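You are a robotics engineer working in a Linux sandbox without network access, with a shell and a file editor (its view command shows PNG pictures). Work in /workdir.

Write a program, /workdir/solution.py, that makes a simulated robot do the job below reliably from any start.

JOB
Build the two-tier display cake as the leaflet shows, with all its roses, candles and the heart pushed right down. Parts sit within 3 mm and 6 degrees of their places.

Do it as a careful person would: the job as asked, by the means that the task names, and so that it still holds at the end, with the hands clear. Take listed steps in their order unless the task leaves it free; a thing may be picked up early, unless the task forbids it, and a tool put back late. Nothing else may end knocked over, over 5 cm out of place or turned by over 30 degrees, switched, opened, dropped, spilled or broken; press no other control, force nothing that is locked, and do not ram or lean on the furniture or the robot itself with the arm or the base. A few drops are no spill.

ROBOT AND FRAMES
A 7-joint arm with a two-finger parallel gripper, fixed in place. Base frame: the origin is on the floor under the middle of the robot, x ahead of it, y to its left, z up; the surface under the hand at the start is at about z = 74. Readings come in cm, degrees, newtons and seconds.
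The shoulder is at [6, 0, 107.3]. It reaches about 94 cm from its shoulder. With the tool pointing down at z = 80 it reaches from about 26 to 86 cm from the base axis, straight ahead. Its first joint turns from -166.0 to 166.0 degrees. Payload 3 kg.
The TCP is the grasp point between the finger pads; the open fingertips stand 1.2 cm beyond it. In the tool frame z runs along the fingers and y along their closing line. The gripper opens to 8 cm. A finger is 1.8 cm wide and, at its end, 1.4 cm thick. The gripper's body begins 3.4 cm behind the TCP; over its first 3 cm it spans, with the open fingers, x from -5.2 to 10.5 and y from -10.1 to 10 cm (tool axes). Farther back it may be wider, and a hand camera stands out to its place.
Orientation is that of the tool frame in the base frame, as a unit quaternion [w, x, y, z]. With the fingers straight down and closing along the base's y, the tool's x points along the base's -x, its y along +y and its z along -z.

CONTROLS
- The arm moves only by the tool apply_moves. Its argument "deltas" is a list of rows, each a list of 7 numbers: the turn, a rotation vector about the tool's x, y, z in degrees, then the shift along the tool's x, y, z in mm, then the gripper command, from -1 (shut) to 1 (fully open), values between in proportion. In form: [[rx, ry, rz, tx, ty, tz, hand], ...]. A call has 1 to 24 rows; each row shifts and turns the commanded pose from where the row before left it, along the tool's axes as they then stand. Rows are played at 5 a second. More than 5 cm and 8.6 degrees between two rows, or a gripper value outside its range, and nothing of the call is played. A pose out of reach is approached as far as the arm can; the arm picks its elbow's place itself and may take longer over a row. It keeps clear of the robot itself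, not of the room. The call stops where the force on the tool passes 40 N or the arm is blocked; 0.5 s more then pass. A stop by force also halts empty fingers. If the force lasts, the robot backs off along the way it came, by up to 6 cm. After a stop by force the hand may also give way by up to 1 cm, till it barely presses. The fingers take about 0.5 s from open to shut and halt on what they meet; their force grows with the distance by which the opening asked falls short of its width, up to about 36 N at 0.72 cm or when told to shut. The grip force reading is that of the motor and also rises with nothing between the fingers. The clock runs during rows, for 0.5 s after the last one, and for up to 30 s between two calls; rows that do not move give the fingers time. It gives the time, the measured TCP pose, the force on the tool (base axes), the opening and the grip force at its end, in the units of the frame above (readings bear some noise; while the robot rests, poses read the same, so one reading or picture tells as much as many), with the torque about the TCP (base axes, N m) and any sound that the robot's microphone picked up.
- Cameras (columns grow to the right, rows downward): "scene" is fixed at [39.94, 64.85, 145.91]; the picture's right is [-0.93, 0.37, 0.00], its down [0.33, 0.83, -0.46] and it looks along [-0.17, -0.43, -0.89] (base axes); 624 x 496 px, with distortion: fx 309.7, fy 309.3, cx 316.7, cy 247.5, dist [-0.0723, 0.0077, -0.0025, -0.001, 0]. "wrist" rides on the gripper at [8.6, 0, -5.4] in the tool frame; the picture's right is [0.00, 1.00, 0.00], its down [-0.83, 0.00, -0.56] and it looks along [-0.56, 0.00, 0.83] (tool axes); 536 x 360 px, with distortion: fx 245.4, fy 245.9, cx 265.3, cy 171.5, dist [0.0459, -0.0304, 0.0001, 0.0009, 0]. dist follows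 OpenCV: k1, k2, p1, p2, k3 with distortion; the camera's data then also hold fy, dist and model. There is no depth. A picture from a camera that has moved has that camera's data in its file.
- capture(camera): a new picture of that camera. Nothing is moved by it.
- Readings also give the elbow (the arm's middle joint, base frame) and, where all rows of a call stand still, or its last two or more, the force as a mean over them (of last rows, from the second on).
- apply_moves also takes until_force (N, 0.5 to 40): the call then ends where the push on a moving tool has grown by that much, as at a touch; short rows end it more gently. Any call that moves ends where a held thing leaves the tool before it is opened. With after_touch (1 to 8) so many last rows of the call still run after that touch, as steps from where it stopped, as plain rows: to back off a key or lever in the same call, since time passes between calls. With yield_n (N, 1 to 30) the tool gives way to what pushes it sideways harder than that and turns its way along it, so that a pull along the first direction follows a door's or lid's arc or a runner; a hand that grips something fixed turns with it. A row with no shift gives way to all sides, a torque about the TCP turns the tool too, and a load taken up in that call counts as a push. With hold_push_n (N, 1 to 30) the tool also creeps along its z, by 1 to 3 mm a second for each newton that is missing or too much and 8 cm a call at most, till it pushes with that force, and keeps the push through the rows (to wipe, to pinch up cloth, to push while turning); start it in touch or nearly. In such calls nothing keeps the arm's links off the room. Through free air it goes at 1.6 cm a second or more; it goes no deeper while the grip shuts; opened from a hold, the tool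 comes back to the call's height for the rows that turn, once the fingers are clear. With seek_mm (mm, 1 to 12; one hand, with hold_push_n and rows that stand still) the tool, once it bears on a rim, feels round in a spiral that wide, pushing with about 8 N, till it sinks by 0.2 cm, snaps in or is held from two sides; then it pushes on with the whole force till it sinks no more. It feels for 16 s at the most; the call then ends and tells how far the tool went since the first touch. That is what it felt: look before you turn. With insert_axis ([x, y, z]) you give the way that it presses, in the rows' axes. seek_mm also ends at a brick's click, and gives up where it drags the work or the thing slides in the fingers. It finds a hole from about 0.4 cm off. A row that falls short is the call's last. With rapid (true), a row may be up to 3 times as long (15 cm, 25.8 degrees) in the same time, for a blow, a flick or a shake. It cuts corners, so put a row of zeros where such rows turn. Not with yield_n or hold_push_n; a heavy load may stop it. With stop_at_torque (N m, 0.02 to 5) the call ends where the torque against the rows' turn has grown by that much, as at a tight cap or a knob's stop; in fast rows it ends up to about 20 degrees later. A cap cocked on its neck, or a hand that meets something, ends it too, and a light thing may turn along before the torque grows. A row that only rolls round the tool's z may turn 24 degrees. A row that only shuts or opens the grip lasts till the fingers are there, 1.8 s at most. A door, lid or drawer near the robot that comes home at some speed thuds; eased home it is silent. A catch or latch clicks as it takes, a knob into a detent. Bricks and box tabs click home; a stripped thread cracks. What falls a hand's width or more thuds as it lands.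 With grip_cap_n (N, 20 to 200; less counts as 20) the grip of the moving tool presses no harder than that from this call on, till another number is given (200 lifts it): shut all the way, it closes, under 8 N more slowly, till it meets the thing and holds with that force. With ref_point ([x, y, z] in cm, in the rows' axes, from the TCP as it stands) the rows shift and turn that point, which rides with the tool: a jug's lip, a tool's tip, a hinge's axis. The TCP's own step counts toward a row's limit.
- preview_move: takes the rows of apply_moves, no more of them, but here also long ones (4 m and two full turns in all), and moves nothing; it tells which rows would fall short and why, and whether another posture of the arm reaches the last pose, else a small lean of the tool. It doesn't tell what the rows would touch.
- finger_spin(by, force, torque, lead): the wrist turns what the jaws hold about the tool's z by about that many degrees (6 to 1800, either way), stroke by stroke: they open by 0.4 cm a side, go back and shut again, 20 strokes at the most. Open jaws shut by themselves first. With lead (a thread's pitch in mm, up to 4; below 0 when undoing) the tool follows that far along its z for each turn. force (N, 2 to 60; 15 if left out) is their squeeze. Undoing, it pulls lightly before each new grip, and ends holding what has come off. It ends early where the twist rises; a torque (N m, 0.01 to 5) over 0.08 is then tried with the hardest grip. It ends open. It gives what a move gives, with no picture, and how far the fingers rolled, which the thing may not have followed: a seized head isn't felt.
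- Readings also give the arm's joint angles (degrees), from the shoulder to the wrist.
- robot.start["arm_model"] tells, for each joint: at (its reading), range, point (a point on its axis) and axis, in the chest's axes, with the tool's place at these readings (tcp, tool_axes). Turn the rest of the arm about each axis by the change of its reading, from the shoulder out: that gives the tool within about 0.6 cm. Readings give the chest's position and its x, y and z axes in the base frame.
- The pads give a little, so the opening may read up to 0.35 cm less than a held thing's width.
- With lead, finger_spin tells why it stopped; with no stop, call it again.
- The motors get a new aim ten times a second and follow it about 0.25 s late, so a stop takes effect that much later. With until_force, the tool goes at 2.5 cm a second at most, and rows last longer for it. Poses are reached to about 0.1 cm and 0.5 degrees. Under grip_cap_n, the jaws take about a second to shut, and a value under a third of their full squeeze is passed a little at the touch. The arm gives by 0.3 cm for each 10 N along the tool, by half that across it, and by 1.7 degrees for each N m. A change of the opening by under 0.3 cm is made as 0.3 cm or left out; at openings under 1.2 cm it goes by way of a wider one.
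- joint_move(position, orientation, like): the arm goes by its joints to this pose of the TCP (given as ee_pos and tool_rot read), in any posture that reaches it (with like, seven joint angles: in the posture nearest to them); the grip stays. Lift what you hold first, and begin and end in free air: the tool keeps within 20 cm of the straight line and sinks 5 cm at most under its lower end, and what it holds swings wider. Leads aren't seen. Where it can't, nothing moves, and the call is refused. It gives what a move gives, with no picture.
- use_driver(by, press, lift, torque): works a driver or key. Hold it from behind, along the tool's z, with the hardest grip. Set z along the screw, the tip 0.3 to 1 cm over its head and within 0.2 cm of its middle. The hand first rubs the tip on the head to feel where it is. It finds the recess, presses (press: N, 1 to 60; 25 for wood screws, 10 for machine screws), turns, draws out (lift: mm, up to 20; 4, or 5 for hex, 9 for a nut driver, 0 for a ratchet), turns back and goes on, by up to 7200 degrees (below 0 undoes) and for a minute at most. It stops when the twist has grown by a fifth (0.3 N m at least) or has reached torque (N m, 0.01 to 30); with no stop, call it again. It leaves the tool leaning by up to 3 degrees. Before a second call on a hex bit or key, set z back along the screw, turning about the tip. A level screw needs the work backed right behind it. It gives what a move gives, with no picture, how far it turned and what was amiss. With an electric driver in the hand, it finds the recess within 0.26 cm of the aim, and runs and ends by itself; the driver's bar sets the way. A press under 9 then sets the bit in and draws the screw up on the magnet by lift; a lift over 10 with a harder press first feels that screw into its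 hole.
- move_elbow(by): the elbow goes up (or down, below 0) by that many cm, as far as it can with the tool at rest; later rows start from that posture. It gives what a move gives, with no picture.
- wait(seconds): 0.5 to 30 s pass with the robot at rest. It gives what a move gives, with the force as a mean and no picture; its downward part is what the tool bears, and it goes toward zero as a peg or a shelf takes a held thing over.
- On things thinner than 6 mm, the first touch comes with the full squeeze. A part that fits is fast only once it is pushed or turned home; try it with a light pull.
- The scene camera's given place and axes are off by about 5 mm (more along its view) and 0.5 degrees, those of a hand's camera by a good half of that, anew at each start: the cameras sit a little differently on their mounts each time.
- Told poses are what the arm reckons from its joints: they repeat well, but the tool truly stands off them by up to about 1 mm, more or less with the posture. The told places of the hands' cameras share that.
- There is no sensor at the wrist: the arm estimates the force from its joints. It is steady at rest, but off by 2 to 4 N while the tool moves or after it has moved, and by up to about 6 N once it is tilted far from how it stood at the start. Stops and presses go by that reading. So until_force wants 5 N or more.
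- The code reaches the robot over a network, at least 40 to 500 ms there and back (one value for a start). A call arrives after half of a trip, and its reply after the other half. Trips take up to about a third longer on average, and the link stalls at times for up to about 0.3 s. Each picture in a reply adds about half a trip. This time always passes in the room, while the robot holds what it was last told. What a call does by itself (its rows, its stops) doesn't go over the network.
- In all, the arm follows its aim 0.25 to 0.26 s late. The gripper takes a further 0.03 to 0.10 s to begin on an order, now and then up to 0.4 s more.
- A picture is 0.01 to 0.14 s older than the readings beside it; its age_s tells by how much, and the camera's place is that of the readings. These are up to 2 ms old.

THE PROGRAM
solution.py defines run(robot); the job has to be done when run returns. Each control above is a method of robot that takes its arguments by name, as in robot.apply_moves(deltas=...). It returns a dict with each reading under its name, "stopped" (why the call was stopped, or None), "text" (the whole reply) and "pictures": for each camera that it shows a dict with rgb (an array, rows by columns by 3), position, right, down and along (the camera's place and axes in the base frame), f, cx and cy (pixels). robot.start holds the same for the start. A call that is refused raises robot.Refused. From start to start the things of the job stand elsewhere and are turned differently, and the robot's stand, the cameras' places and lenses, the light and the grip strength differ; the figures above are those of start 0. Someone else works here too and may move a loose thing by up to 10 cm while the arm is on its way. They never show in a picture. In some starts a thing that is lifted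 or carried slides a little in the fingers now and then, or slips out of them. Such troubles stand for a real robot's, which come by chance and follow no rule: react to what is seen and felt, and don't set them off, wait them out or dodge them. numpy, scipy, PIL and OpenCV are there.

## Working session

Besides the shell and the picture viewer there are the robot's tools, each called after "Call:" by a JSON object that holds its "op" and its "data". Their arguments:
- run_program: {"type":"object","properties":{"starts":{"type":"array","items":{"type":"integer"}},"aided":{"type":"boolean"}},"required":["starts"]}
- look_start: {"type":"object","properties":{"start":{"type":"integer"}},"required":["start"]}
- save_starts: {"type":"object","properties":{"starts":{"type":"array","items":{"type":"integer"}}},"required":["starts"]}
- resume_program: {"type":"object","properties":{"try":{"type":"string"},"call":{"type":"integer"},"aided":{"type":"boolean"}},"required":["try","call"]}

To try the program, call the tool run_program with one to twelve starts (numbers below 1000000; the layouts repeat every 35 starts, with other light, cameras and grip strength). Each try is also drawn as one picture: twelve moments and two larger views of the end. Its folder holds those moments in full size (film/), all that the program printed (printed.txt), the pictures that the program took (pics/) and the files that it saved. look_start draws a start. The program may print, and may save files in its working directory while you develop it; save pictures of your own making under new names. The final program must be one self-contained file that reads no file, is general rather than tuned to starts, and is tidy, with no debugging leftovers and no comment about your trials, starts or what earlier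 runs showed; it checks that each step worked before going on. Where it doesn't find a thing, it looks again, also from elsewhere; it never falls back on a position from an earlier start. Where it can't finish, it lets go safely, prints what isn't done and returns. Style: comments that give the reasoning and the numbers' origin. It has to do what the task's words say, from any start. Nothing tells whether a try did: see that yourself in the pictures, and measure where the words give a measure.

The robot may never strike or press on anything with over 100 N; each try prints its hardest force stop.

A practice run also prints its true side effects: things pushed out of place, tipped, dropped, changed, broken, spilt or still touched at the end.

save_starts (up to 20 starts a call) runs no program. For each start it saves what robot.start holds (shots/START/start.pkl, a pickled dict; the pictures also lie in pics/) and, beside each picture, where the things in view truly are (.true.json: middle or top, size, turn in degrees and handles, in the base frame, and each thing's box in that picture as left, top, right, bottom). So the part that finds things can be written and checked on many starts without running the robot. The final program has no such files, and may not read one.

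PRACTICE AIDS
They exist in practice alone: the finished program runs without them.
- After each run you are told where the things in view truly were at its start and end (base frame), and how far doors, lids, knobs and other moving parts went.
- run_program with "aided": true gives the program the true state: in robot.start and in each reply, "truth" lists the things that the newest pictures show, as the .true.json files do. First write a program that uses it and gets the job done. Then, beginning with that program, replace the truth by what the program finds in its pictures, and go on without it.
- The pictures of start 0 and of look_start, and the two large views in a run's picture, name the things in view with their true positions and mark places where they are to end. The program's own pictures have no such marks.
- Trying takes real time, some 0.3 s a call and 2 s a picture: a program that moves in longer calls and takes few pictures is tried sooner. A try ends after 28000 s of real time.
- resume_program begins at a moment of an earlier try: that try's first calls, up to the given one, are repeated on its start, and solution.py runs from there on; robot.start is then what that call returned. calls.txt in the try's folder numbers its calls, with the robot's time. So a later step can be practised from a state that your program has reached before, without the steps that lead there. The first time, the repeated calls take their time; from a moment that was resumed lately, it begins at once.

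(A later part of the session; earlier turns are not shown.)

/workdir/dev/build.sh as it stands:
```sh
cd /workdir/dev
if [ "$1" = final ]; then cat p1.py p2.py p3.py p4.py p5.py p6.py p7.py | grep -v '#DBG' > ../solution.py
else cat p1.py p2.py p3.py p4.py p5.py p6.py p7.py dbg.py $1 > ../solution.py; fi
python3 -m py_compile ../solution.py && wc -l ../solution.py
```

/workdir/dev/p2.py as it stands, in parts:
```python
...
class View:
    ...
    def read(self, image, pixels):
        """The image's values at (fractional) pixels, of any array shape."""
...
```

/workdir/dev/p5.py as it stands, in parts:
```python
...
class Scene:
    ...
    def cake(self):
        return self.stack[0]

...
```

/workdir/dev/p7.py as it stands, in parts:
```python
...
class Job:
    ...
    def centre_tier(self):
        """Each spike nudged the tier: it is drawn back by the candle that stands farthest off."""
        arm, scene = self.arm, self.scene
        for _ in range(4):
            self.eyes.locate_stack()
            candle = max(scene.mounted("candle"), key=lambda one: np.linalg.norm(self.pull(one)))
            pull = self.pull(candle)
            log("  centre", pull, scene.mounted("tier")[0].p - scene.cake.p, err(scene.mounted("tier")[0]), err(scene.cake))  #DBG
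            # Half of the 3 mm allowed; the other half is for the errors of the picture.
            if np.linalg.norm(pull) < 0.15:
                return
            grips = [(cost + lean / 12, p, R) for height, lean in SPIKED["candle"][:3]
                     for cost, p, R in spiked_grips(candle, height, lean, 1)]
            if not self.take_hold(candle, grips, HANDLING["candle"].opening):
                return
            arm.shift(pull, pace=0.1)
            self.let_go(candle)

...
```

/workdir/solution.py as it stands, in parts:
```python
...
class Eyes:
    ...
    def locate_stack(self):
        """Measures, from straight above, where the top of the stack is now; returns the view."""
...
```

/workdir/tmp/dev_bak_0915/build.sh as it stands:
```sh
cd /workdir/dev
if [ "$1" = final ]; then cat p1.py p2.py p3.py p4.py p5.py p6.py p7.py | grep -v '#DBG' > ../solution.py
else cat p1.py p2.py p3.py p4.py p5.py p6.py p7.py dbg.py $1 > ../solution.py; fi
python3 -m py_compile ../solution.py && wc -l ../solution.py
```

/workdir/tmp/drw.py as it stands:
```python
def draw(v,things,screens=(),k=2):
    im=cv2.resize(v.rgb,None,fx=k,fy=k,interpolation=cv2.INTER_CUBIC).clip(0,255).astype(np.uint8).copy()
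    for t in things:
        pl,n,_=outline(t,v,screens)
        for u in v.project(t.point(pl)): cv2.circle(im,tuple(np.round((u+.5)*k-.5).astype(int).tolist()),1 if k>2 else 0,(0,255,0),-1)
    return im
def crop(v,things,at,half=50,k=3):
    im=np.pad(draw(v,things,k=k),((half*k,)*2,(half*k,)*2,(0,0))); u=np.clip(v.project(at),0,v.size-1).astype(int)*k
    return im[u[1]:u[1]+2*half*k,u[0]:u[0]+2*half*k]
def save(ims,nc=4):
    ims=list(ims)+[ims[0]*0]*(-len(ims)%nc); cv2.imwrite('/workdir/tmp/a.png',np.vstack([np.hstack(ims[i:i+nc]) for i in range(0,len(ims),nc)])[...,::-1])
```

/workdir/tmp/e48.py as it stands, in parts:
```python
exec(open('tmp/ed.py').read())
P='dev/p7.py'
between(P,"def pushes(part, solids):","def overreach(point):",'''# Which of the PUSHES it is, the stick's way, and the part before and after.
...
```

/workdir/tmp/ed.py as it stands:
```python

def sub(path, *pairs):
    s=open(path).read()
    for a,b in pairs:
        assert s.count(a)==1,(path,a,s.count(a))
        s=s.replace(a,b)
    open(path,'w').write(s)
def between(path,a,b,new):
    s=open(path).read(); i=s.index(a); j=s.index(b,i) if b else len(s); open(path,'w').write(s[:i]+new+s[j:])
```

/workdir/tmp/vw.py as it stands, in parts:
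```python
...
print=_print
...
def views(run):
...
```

Call:
{"op": "run_program", "data": {"starts": [261,252,237,225,244,234], "aided": true}}

```text
start 261: the program ran to its end; ended at 1696 s after 816 calls; force stops 0; side effects: none; picture: runs/080_start261/film.png
truly, at the start (base frame, cm): cake pillar middle [3.1, 64.4, 75.1], turned -3.0 degrees; sugar rose middle [49.7, 25.7, 76.7], turned -14.0 degrees; cake pillar middle [26.9, 73.5, 75.1], turned -6.0 degrees; sugar rose middle [54.7, 24.5, 76.7], turned -14.0 degrees; cake pillar middle [50.4, 68.2, 75.1], turned 156.0 degrees; sugar rose middle [59.8, 23.2, 76.7], turned -14.0 degrees; cake pillar middle [10.3, 60.9, 75.1], turned -34.0 degrees; sugar rose middle [51.0, 30.8, 76.7], turned -14.0 degrees; separator plate middle [24.0, 84.6, 77.6], turned -22.0 degrees; top tier middle [38.1, 72.9, 76.7], turned -46.0 degrees; heart topper middle [64.4, 47.8, 74.6], turned -83.0 degrees; cake candle middle [56.0, 29.5, 78.9], turned -14.0 degrees; cake candle middle [61.0, 28.3, 78.9], turned -14.0 degrees; cake candle middle [52.2, 35.8, 78.9], turned -14.0 degrees; cake candle middle [57.3, 34.6, 78.9], turned -14.0 degrees
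truly, at the end (base frame, cm): cake pillar middle [43.4, 59.5, 83.9], turned 44.0 degrees; sugar rose middle [48.9, 59.0, 81.9], turned 111.0 degrees; cake pillar middle [37.3, 53.3, 83.9], turned 8.0 degrees; sugar rose middle [37.9, 58.7, 81.9], turned -158.0 degrees; cake pillar middle [43.6, 47.2, 83.9], turned 73.0 degrees; sugar rose middle [38.0, 47.8, 81.9], turned -118.0 degrees; cake pillar middle [49.7, 53.4, 83.9], turned -106.0 degrees; sugar rose middle [49.1, 48.0, 81.9], turned -158.0 degrees; separator plate middle [43.4, 53.4, 87.8], turned -134.0 degrees; top tier middle [43.4, 53.4, 90.3], turned 137.0 degrees; heart topper middle [43.4, 53.3, 95.5], turned 138.0 degrees; cake candle middle [43.5, 50.0, 95.0], turned 92.0 degrees; cake candle middle [40.0, 53.2, 95.0], turned -169.0 degrees; cake candle middle [46.8, 53.5, 95.0], turned -103.0 degrees; cake candle middle [43.3, 56.7, 95.0], turned -127.0 degrees; display cake middle [43.5, 53.4, 78.1], turned -44.0 degrees
The cake is built. | 1x the rose has turned in the fingers.
VERDICT ro4 0.10 t0 | pi4 0.08 t0 | pl1 0.09 t0 y0 | ti1 0.11 t0 y1 | he1 0.11 t0 y2 | ca4 0.15 t0

start 252: the program ran to its end; ended at 1582 s after 864 calls; force stops 0; side effects: none; picture: runs/080_start252/film.png
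truly, at the start (base frame, cm): cake pillar middle [49.1, 76.2, 75.1], turned 40.0 degrees; sugar rose middle [66.2, 19.8, 76.7], turned -23.0 degrees; cake pillar middle [25.8, 28.9, 75.1], turned 102.0 degrees; sugar rose middle [71.0, 17.8, 76.7], turned -23.0 degrees; cake pillar middle [37.9, 37.9, 75.1], turned -130.0 degrees; sugar rose middle [75.8, 15.8, 76.7], turned -23.0 degrees; cake pillar middle [61.3, 58.4, 75.1], turned -41.0 degrees; sugar rose middle [68.2, 24.6, 76.7], turned -23.0 degrees; separator plate middle [31.3, 70.0, 77.6], turned -38.0 degrees; top tier middle [50.6, 63.0, 76.7], turned -45.0 degrees; heart topper middle [53.3, 13.2, 74.6], turned -179.0 degrees; cake candle middle [73.0, 22.6, 78.9], turned -23.0 degrees; cake candle middle [77.8, 20.6, 78.9], turned -23.0 degrees; cake candle middle [70.2, 29.4, 78.9], turned -23.0 degrees; cake candle middle [75.0, 27.4, 78.9], turned -23.0 degrees; pillar block middle [30.5, 53.8, 75.5], turned -45.0 degrees
truly, at the end (base frame, cm): cake pillar middle [48.0, 42.8, 83.9], turned -157.0 degrees; sugar rose middle [59.7, 48.4, 81.9], turned -17.0 degrees; sugar rose middle [48.7, 37.3, 81.9], turned 173.0 degrees; sugar rose middle [59.7, 37.3, 81.9], turned 33.0 degrees; cake pillar middle [54.2, 36.7, 83.9], turned 89.0 degrees; sugar rose middle [48.7, 48.4, 81.9], turned 3.0 degrees; separator plate middle [54.3, 42.9, 87.8], turned 135.0 degrees; top tier middle [54.3, 43.0, 90.3], turned 135.0 degrees; heart topper middle [54.3, 43.0, 95.5], turned 135.0 degrees; cake candle middle [57.6, 43.0, 95.0], turned 160.0 degrees; cake candle middle [54.2, 46.4, 95.0], turned -33.0 degrees; cake candle middle [50.9, 43.0, 95.0], turned -20.0 degrees; display cake middle [54.2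, 42.9, 78.1], turned -45.0 degrees; pillar block middle [30.5, 53.8, 75.5], turned -45.0 degrees; decoration block middle [72.9, 22.2, 75.5], turned -24.0 degrees
The cake is built. | 1x the heart is not where it was.
VERDICT ro4 0.05 t0 | pi2 0.05 t0 | pl1 0.11 t0 y-0 | ti1 0.18 t0 y-0 | he1 0.17 t0 y-0 | ca3 0.17 t0

start 237: the program ran to its end; ended at 1471 s after 799 calls; force stops 0; side effects: none; picture: runs/080_start237/film.png
truly, at the start (base frame, cm): cake pillar middle [44.2, 51.5, 75.1], turned -156.0 degrees; sugar rose middle [59.4, 16.3, 76.7], turned -43.0 degrees; cake pillar middle [29.2, 40.6, 75.1], turned -160.0 degrees; sugar rose middle [63.1, 12.7, 76.7], turned -43.0 degrees; cake pillar middle [42.5, 21.1, 75.1], turned -49.0 degrees; sugar rose middle [66.9, 9.1, 76.7], turned -43.0 degrees; cake pillar middle [67.5, 51.5, 75.1], turned -61.0 degrees; sugar rose middle [62.9, 20.1, 76.7], turned -43.0 degrees; separator plate middle [38.9, 65.2, 77.6], turned -44.0 degrees; top tier middle [55.2, 61.1, 76.7], turned -45.0 degrees; heart topper middle [80.1, 5.1, 74.6], turned 33.0 degrees; cake candle middle [66.7, 16.5, 78.9], turned -43.0 degrees; cake candle middle [70.5, 12.9, 78.9], turned -43.0 degrees; cake candle middle [66.5, 23.8, 78.9], turned -43.0 degrees; cake candle middle [70.3, 20.3, 78.9], turned -43.0 degrees; decoration block middle [66.7, 16.5, 75.5], turned -43.0 degrees
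truly, at the end (base frame, cm): cake pillar middle [51.5, 39.3, 83.9], turned 108.0 degrees; sugar rose middle [63.3, 44.8, 81.9], turned -79.0 degrees; sugar rose middle [52.1, 44.8, 81.9], turned 1.0 degrees; cake pillar middle [57.7, 45.5, 83.9], turned 25.0 degrees; sugar rose middle [52.2, 33.8, 81.9], turned 139.0 degrees; cake pillar middle [57.7, 33.1, 83.9], turned 155.0 degrees; sugar rose middle [63.2, 33.8, 81.9], turned -28.0 degrees; separator plate middle [57.8, 39.4, 87.8], turned -135.0 degrees; top tier middle [57.6, 39.4, 90.3], turned 136.0 degrees; heart topper middle [57.6, 39.4, 95.5], turned 135.0 degrees; cake candle middle [57.7, 35.9, 95.0], turned -49.0 degrees; cake candle middle [54.2, 39.3, 95.0], turned -99.0 degrees; cake candle middle [57.6, 42.8, 95.0], turned 62.0 degrees; cake candle middle [61.0, 39.4, 95.0], turned 151.0 degrees; display cake middle [57.7, 39.3, 78.1], turned -45.0 degrees; decoration block middle [66.7, 16.5, 75.5], turned -43.0 degrees
The cake is built. | 1x the pillar is not where it was.
VERDICT ro4 0.08 t0 | pi3 0.01 t0 | pl1 0.14 t0 y0 | ti1 0.15 t0 y1 | he1 0.14 t0 y0 | ca4 0.15 t0

start 225: the program ran to its end; ended at 1566 s after 850 calls; force stops 0; side effects: none; picture: runs/080_start225/film.png
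truly, at the start (base frame, cm): cake pillar middle [5.9, 71.1, 75.1], turned -21.0 degrees; sugar rose middle [49.0, 26.5, 76.7], turned -31.0 degrees; cake pillar middle [8.2, 49.0, 75.1], turned 113.0 degrees; sugar rose middle [53.5, 23.8, 76.7], turned -31.0 degrees; cake pillar middle [16.5, 56.6, 75.1], turned 91.0 degrees; sugar rose middle [58.0, 21.1, 76.7], turned -31.0 degrees; cake pillar middle [55.6, 63.8, 75.1], turned 56.0 degrees; sugar rose middle [51.7, 30.9, 76.7], turned -31.0 degrees; separator plate middle [21.8, 81.8, 77.6], turned -42.0 degrees; top tier middle [39.3, 75.7, 76.7], turned -33.0 degrees; heart topper middle [65.8, 50.4, 74.6], turned -178.0 degrees; cake candle middle [56.2, 28.2, 78.9], turned -31.0 degrees; cake candle middle [60.6, 25.5, 78.9], turned -31.0 degrees; cake candle middle [54.4, 35.4, 78.9], turned -31.0 degrees; cake candle middle [58.9, 32.7, 78.9], turned -31.0 degrees; decoration block middle [56.2, 28.2, 75.5], turned -31.0 degrees
truly, at the end (base frame, cm): cake pillar middle [43.5, 59.6, 83.9], turned 57.0 degrees; sugar rose middle [49.1, 47.9, 81.9], turned 176.0 degrees; cake pillar middle [43.6, 47.2, 83.9], turned -161.0 degrees; sugar rose middle [38.1, 47.9, 81.9], turned -159.0 degrees; cake pillar middle [37.3, 53.4, 83.9], turned 175.0 degrees; sugar rose middle [38.0, 58.9, 81.9], turned -165.0 degrees; separator plate middle [43.5, 53.3, 87.8], turned 135.0 degrees; top tier middle [43.5, 53.2, 90.3], turned -135.0 degrees; heart topper middle [43.4, 53.2, 95.5], turned 135.0 degrees; cake candle middle [43.4, 49.8, 95.0], turned -161.0 degrees; cake candle middle [43.5, 56.6, 95.0], turned 44.0 degrees; cake candle middle [46.9, 53.2, 95.0], turned -75.0 degrees; cake candle middle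 [40.0, 53.2, 95.0], turned 41.0 degrees; display cake middle [43.6, 53.4, 78.1], turned -45.0 degrees; pillar block middle [19.9, 64.4, 75.5], turned -45.0 degrees; decoration block middle [56.2, 28.2, 75.5], turned -31.0 degrees
The cake is built. | 1x the arm can't swing there. | 1x the arm was stopped: the held thing left | 1x the candle has turned in the fingers.
VERDICT ro3 0.05 t0 | pi3 0.05 t0 | pl1 0.13 t0 y-0 | ti1 0.23 t0 y-0 | he1 0.26 t0 y-0 | ca4 0.28 t0

start 244: the program ran to its end; ended at 1203 s after 682 calls; force stops 0; side effects: none; picture: runs/080_start244/film.png
truly, at the start (base frame, cm): cake pillar middle [33.1, 34.2, 75.1], turned -170.0 degrees; sugar rose middle [67.5, 24.7, 76.7], turned -39.0 degrees; cake pillar middle [38.5, 40.1, 75.1], turned 56.0 degrees; sugar rose middle [71.5, 21.4, 76.7], turned -39.0 degrees; cake pillar middle [45.4, 61.5, 75.1], turned -72.0 degrees; sugar rose middle [75.6, 18.1, 76.7], turned -39.0 degrees; cake pillar middle [26.2, 43.9, 75.1], turned 26.0 degrees; sugar rose middle [70.8, 28.7, 76.7], turned -39.0 degrees; separator plate middle [39.1, 76.7, 77.6], turned -28.0 degrees; top tier middle [53.5, 67.6, 76.7], turned -43.0 degrees; heart topper middle [80.0, 40.1, 74.6], turned 90.0 degrees; cake candle middle [74.8, 25.4, 78.9], turned -39.0 degrees; cake candle middle [78.9, 22.1, 78.9], turned -39.0 degrees; cake candle middle [74.1, 32.7, 78.9], turned -39.0 degrees; cake candle middle [78.1, 29.4, 78.9], turned -39.0 degrees; display cake middle [57.7, 46.4, 78.1], turned -45.0 degrees
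truly, at the end (base frame, cm): cake pillar middle [51.5, 46.5, 83.9], turned 46.0 degrees; sugar rose middle [63.2, 40.9, 81.9], turned -35.0 degrees; cake pillar middle [57.8, 40.2, 83.9], turned -165.0 degrees; sugar rose middle [52.2, 52.0, 81.9], turned 155.0 degrees; sugar rose middle [52.2, 40.9, 81.9], turned 176.0 degrees; separator plate middle [57.7, 46.5, 87.8], turned -44.0 degrees; top tier middle [57.7, 46.5, 90.3], turned -46.0 degrees; heart topper middle [57.7, 46.4, 95.5], turned 135.0 degrees; cake candle middle [57.7, 49.9, 95.0], turned 66.0 degrees; cake candle middle [54.3, 46.5, 95.0], turned -54.0 degrees; cake candle middle [61.1, 46.4, 95.0], turned 173.0 degrees; display cake middle [57.7, 46.4, 78.1], turned -45.0 degrees; pillar block middle [34.0, 57.3, 75.5], turned -45.0 degrees; decoration block middle [74.8, 25.4, 75.5], turned -39.0 degrees
The cake is built.
VERDICT ro3 0.04 t0 | pi2 0.09 t0 | pl1 0.07 t0 y1 | ti1 0.09 t0 y-1 | he1 0.04 t0 y0 | ca3 0.08 t0

start 234: the program ran to its end; ended at 1392 s after 720 calls; force stops 0; side effects: none; picture: runs/080_start234/film.png
truly, at the start (base frame, cm): cake pillar middle [37.9, 22.4, 75.1], turned 12.0 degrees; sugar rose middle [47.0, -20.9, 76.7], turned -57.0 degrees; cake pillar middle [60.3, 18.0, 75.1], turned 179.0 degrees; sugar rose middle [49.9, -25.2, 76.7], turned -57.0 degrees; cake pillar middle [43.7, 13.2, 75.1], turned 96.0 degrees; sugar rose middle [52.7, -29.6, 76.7], turned -57.0 degrees; cake pillar middle [45.8, 36.3, 75.1], turned -153.0 degrees; sugar rose middle [51.4, -18.0, 76.7], turned -57.0 degrees; separator plate middle [68.7, 35.0, 77.6], turned -69.0 degrees; top tier middle [75.3, 18.8, 76.7], turned -90.0 degrees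; heart topper middle [79.4, -6.2, 74.6], turned 10.0 degrees; cake candle middle [54.2, -22.4, 78.9], turned -57.0 degrees; cake candle middle [57.1, -26.8, 78.9], turned -57.0 degrees; cake candle middle [55.8, -15.2, 78.9], turned -57.0 degrees; cake candle middle [58.6, -19.6, 78.9], turned -57.0 degrees; display cake middle [63.6, 2.0, 78.1], turned -90.0 degrees
truly, at the end (base frame, cm): cake pillar middle [59.2, 6.4, 83.9], turned 30.0 degrees; cake pillar middle [59.2, -2.4, 83.9], turned 160.0 degrees; sugar rose middle [55.8, 2.0, 81.9], turned -157.0 degrees; cake pillar middle [68.0, -2.4, 83.9], turned -129.0 degrees; sugar rose middle [63.7, -5.8, 81.9], turned 123.0 degrees; separator plate middle [63.6, 2.0, 87.8], turned 179.0 degrees; top tier middle [63.7, 2.0, 90.3], turned 180.0 degrees; heart topper middle [63.8, 2.0, 95.5], turned 91.0 degrees; cake candle middle [61.3, -0.4, 95.0], turned -96.0 degrees; cake candle middle [66.1, -0.5, 95.0], turned -38.0 degrees; cake candle middle [66.1, 4.4, 95.0], turned 104.0 degrees; cake candle middle [61.4, 4.4, 95.0], turned 162.0 degrees; display cake middle [63.6, 2.0, 78.1], turned -90.0 degrees; pillar block middle [54.6, 26.5, 75.5], turned -90.0 degrees; decoration block middle [54.3, -22.4, 75.5], turned -57.0 degrees
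The cake is built.
VERDICT ro2 0.07 t0 | pi3 0.03 t0 | pl1 0.01 t0 y-1 | ti1 0.10 t0 y-0 | he1 0.19 t0 y1 | ca4 0.19 t0
```

```bash
cd /workdir && for d in runs/080*; do echo == $d; grep -h "clear \|raked\|SETBACK\|set down\|    !" $d/log.txt | cut -c1-100; done
```

```text
== runs/080_start225
 15/ 36 clear pillar [ 1.22 15.78  1.09] None
 22/ 65   raked 4.0 cm (array([-3.09,  0.2 , -0.07]), 13, array([ 1.65, 13.85,  1.03]))
 27/ 85   raked 4.0 cm (array([0.08, 0.08, 0.1 ]), -5, array([-1.21, 14.  ,  1.13]))
 32/103   raked 8.0 cm (array([ 0.03, -0.48, -0.1 ]), 6, array([-6.94, 12.27,  1.03]))
 37/118   raked 2.5 cm (array([ 0.  , -0.07, -0.01]), -2, array([-8.21, 11.61,  1.02]))
 42/135   raked 8.0 cm (array([ 0.17, -0.34,  0.04]), 4, array([-12.28,   7.08,   1.06]))
 47/149   raked 8.0 cm (array([ 0.21,  0.57, -0.01]), -6, array([-16.63,   2.92,   1.05]))
 76/314 SETBACK the arm can't swing there
 91/418   set down [ -7.64 -28.02   1.09] tilt 91 cost 3.7
109/523     ! joint_move the held thing left the tool; the commanded pose is now the measured one []
109/523 SETBACK the arm was stopped: the held thing left the tool; the commanded pose is now the mea
123/597   set down [-14.72 -25.07   0.72] tilt 93 cost 5.0
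152/781 SETBACK the candle has turned in the fingers
== runs/080_start234
 10/ 23 clear heart [ 8.01 15.95  0.59] None
 17/ 52   raked 4.0 cm (array([ 0.26, -0.52,  0.05]), -5, array([ 8.35, 14.63,  0.63]))
 64/336   raked 6.0 cm (array([ 0.38, -0.41,  0.05]), -7, array([-19.92,  -2.12,   1.15]))
 69/380   set down [-14.27 -25.16   1.27] tilt 87 cost 4.9
 91/509   set down [-14.32 -25.12   0.93] tilt 94 cost 6.3
== runs/080_start237
 10/ 23 clear pillar [-1.77 15.64  1.11] None
 17/ 56   raked 4.0 cm (array([ 0.04, -0.27, -0.04]), 5, array([-0.14, 15.1 ,  1.07]))
 22/ 73   raked 2.5 cm (array([-0.01, -0.01,  0.03]), -3, array([ 0.99, 15.99,  1.1 ]))
 27/ 89   raked 6.0 cm (array([ 3.09, -0.53,  0.08]), 21, array([-0.26, 15.48,  1.18]))
 32/104   raked 2.5 cm (array([ 0.04, -0.01, -0.19]), 0, array([ 0.13, 14.86,  0.99]))
 37/119   raked 8.0 cm (array([-0.57, -0.21,  0.12]), -6, array([ 6.11, 14.84,  1.11]))
 42/137   raked 6.0 cm (array([0.17, 0.04, 0.03]), 1, array([10.84, 14.74,  1.14]))
 47/151   raked 8.0 cm (array([-0.96,  0.15, -0.14]), -10, array([16.16, 12.8 ,  1.  ]))
 72/285 SETBACK the pillar is not where it was
 87/389   set down [ -7.37 -28.08   1.1 ] tilt 89 cost 4.0
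 97/461   set down [-14.47 -25.03   1.23] tilt 88 cost 4.2
== runs/080_start244
 10/ 24 clear heart [20.1  11.65  0.59] None
 17/ 54   raked 4.0 cm (array([ 0.53, -0.29,  0.07]), 5, array([19.24, 12.65,  0.66]))
 21/ 77 clear heart [19.26 12.7   0.66] 2.5496989070381004
 22/100   set down [ 14.67 -24.97   0.71] tilt 95 cost 4.4
 62/343   set down [ -7.31 -28.06   1.23] tilt 88 cost 4.0
== runs/080_start252
 10/ 23 clear pillar [-6.   16.11  1.1 ] None
 17/ 53   raked 6.0 cm (array([-0.1 , -0.17, -0.04]), 0, array([-0.96, 16.27,  1.06]))
 22/ 68   raked 4.0 cm (array([ 0.1 , -0.32,  0.05]), 0, array([ 2.33, 16.33,  1.11]))
 27/ 85   raked 2.5 cm (array([-0.01, -0.04, -0.  ]), -1, array([ 3.1 , 16.25,  1.11]))
 32/101   raked 8.0 cm (array([ 1.02, -1.58,  0.03]), 0, array([11.8 , 14.5 ,  1.14]))
 44/177   set down [  7.51 -27.97   0.86] tilt 66 cost 6.0
 86/424   raked 6.0 cm (array([-0.69, -0.56,  0.06]), 0, array([-27.79,  14.05,   1.15]))
 91/437   raked 4.0 cm (array([-0.23, -0.19, -0.02]), 0, array([-28.1 ,  10.77,   1.13]))
 96/482   set down [-14.47 -25.07   1.13] tilt 88 cost 4.3
120/613 SETBACK the heart is not where it was
125/642   set down [ 14.5  -25.08   0.65] tilt 93 cost 5.1
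== runs/080_start261
 10/ 24 clear pillar [-5.49 15.25  1.1 ] None
 17/ 55   raked 4.0 cm (array([-0.03,  0.36, -0.02]), -1, array([-4.41, 16.  ,  1.07]))
 22/ 69   raked 6.0 cm (array([ 0.53,  0.42, -0.  ]), 7, array([-0.16, 14.61,  1.07]))
 27/ 84   raked 4.0 cm (array([ 0.14,  0.14, -0.04]), 3, array([ 2.7 , 14.72,  1.03]))
 32/101   raked 8.0 cm (array([-0.38,  0.27, -0.04]), 3, array([ 8.22, 12.8 ,  1.  ]))
 37/117   raked 8.0 cm (array([-0.17,  0.49,  0.09]), 6, array([12.05,  8.5 ,  1.09]))
 56/224 SETBACK the rose has turned in the fingers
 76/374   set down [-14.93 -24.84   1.2 ] tilt 90 cost 3.3
 92/455   raked 4.0 cm (array([-0.11,  0.37, -0.11]), 0, array([-24.98,   4.06,   1.  ]))
 97/468   raked 6.0 cm (array([-0.54, -0.21,  0.02]), 0, array([-27.1 ,  -1.1 ,   1.02]))
102/515   set down [-14.97 -24.85   1.14] tilt 91 cost 3.3
```

```bash
cd /workdir && grep -h "centre \|hold station" runs/080_start225/log.txt | cut -c1-200; grep -h "  cake \|  stack " runs/080_start225/log.txt | tail -32 | cut -c1-110; for s in 234 237 244 252 261; do grep -h "centre " runs/080_start$s/log.txt | tail -1| cut -c1-200; done; cat > tmp/q26.py <<'EOF'
import sys; A=sys.argv[1:]; sys.argv=['x']
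exec(open('tmp/vw.py').read().split("if __name__")[0])
V=views(A[0]); last=None
for i,v in enumerate(V):
    c=[np.array(u['centre']) for u in v.r['truth'] if u['name']=='display cake']
    if c and v.sc.stack and (last is None or np.abs(np.r_[c[0],v.sc.cake.p]-last).max()>0.03):
        last=np.r_[c[0],v.sc.cake.p]; print(i,c[0][:2],v.sc.cake.p[:2],len(v.sc.stack),end=' | ')
EOF
OMP_NUM_THREADS=1 python3 tmp/q26.py 080_start225
```

```text
157/804   hold station 0.3198018391804211
159/825   centre [0.22 0.12 0.  ] [-0.22 -0.13 13.63] e[-0.03 -0.08  0.08] t0/0 y-0.3 e[-0.01 -0.15 -4.1 ] t0/0
159/825   hold station 0.10900248230365868
160/844   centre [0.04 0.13 0.  ] [-0.04 -0.11 13.63] e[ 0.02 -0.01  0.08] t0/0 y0.1 e[-0.04 -0.1  -4.1 ] t0/0
 82/342   stack 3 [-0.01 -0.02] turn 0.01 res 0.01
 87/377   cake 1.00/0.66/133 [ 0.02  0.04 -0.  ]
 87/377   stack 4 [0.02 0.01] turn 0.09 res 0.03
 97/449   cake 1.00/0.66/133 [-0.    0.01 -0.  ]
 97/449   stack 5 [ 0.01 -0.02] turn -0.09 res 0.05
101/470   cake 1.00/0.70/149 [-0.04 -0.   -0.  ]
101/470   stack 4 [ 0.03 -0.  ] turn 0.07 res 0.03
107/505   stack 1 [-0.05 -0.04] turn 0.00 res 0.00
115/537   cake 0.80/0.58/429 [-0.16 -0.04  0.01]
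117/545   stack 1 [-0.01 -0.09] turn 0.00 res 0.00
129/628   cake 1.00/0.70/147 [-0.04  0.01 -0.  ]
129/628   stack 5 [ 0.02 -0.06] turn 0.02 res 0.02
132/648   cake 1.00/0.65/104 [-0.11 -0.13 -0.  ]
132/648   stack 2 [-0.01  0.  ] turn 0.06 res 0.00
135/668   cake 1.00/0.76/98 [ 0.01 -0.03  0.  ]
135/668   stack 2 [-0.01 -0.03] turn 0.02 res 0.01
140/703   cake 1.00/0.75/99 [ 0.   -0.01 -0.  ]
140/703   stack 2 [-0.02 -0.03] turn -0.09 res 0.01
145/737   cake 1.00/0.75/97 [-0.02 -0.03 -0.  ]
145/737   stack 2 [-0.04 -0.11] turn 0.40 res 0.01
150/772   cake 0.99/0.58/79 [-0.    0.08 -0.  ]
150/772   stack 4 [-0.05 -0.1 ] turn -0.04 res 0.04
153/784   cake 0.99/0.64/79 [ 0.01  0.02 -0.  ]
153/784   stack 4 [-0.01 -0.02] turn 0.21 res 0.02
157/804   cake 1.00/0.76/87 [ 0.   -0.05 -0.  ]
157/804   stack 5 [-0.21 -0.17] turn 0.14 res 0.05
158/824   cake 1.00/0.75/91 [ 0.01 -0.01 -0.  ]
158/824   stack 5 [0.   0.02] turn 0.12 res 0.07
159/825   cake 1.00/0.76/91 [ 0.01 -0.01 -0.  ]
159/825   stack 5 [-0.  0.] turn -0.10 res 0.06
160/844   cake 1.00/0.57/73 [-0.06  0.09 -0.  ]
160/844   stack 5 [0.17 0.02] turn -0.66 res 0.08
123/714   centre [-0.05  0.05  0.  ] [ 0.05 -0.04 13.63] e[ 0.04 -0.02  0.08] t0/0 y-0.6 e[ 0.09  0.02 -4.1 ] t0/0
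148/793   centre [0.06 0.09 0.  ] [-0.06 -0.06 13.63] e[ 0.02 -0.09  0.08] t0/0 y-0.6 e[-0.02  0.08 -4.1 ] t0/0
112/676   centre [-0.    0.08  0.  ] [ 0.   -0.06 13.63] e[-0.03 -0.03  0.08] t0/0 y0.3 e[-0.03  0.13 -4.1 ] t0/0
157/857   centre [-0.04 -0.14  0.  ] [ 0.04  0.14 13.63] e[-0.06  0.01  0.08] t0/0 y0.0 e[-0.   -0.03 -4.1 ] t0/0
150/812   centre [0.1  0.01 0.  ] [-0.05 -0.01 13.63] e[ 0.07 -0.16  0.08] t0/0 y-0.3 e[ 0.02 -0.15 -4.1 ] t0/0
1 [43.6 53.5] [43.  53.6] 1 | 2 [43.6 53.5] [43.1 53.3] 1 | 3 [43.6 53.5] [43.2 53.4] 1 | 7 [43.6 53.5] [43.61 53.36] 1 | 69 [43.6 53.5] [43.61 53.31] 4 | 88 [43.6 53.5] [43.64 53.35] 7 | 99 [43.6 53.4] [43.65 53.34] 9 | 135 [43.6 53.4] [43.58 53.28] 12 | 146 [43.6 53.4] [43.58 53.24] 14 | 151 [43.6 53.4] [43.58 53.28] 15 | 
```

```bash
cd /workdir && cat > tmp/e1.py <<'EOF'
exec(open('tmp/ed.py').read())
sub('dev/p7.py',
("""        for _ in range(4):
            self.eyes.locate_stack()
""",
"""        # A third of the 3 mm allowed, at last a half; the rest is for the errors of the picture.
        for enough in (0.1, 0.1, 0.13, 0.15, 0.15):
            self.eyes.locate_stack()
"""),
("""            # Half of the 3 mm allowed; the other half is for the errors of the picture.
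            if np.linalg.norm(pull) < 0.15:
""",
"""            if np.linalg.norm(pull) < enough:
"""))
EOF
python3 tmp/e1.py && bash dev/build.sh && cp solution.py tmp/debug_v4.py && bash dev/build.sh final && cp solution.py tmp/final_v4.py && awk 'length>100' solution.py | wc -l && grep -c "DBG\|pickle" solution.py; python3 - <<'EOF'
import ast,re
src=open('/workdir/solution.py').read(); t=ast.parse(src)
names=[a.asname or a.name for n in t.body if isinstance(n,(ast.Import,ast.ImportFrom)) for a in n.names]
defs=[n.name for n in ast.walk(t) if isinstance(n,(ast.FunctionDef,ast.ClassDef))]
consts=[x.id for n in t.body if isinstance(n,ast.Assign) for tg in n.targets for x in ast.walk(tg) if isinstance(x,ast.Name)]
print("unused:",[n for n in set(names+defs+consts) if len(re.findall(r'\b%s\b'%n,src))<2])
exec(compile(src,'s','exec'),{})
EOF
grep -n -i "trial\|start [0-9]\|earlier run\|layout\|debug" solution.py
```

```text
2912 ../solution.py
2803 ../solution.py
0
0
unused: ['run']
```

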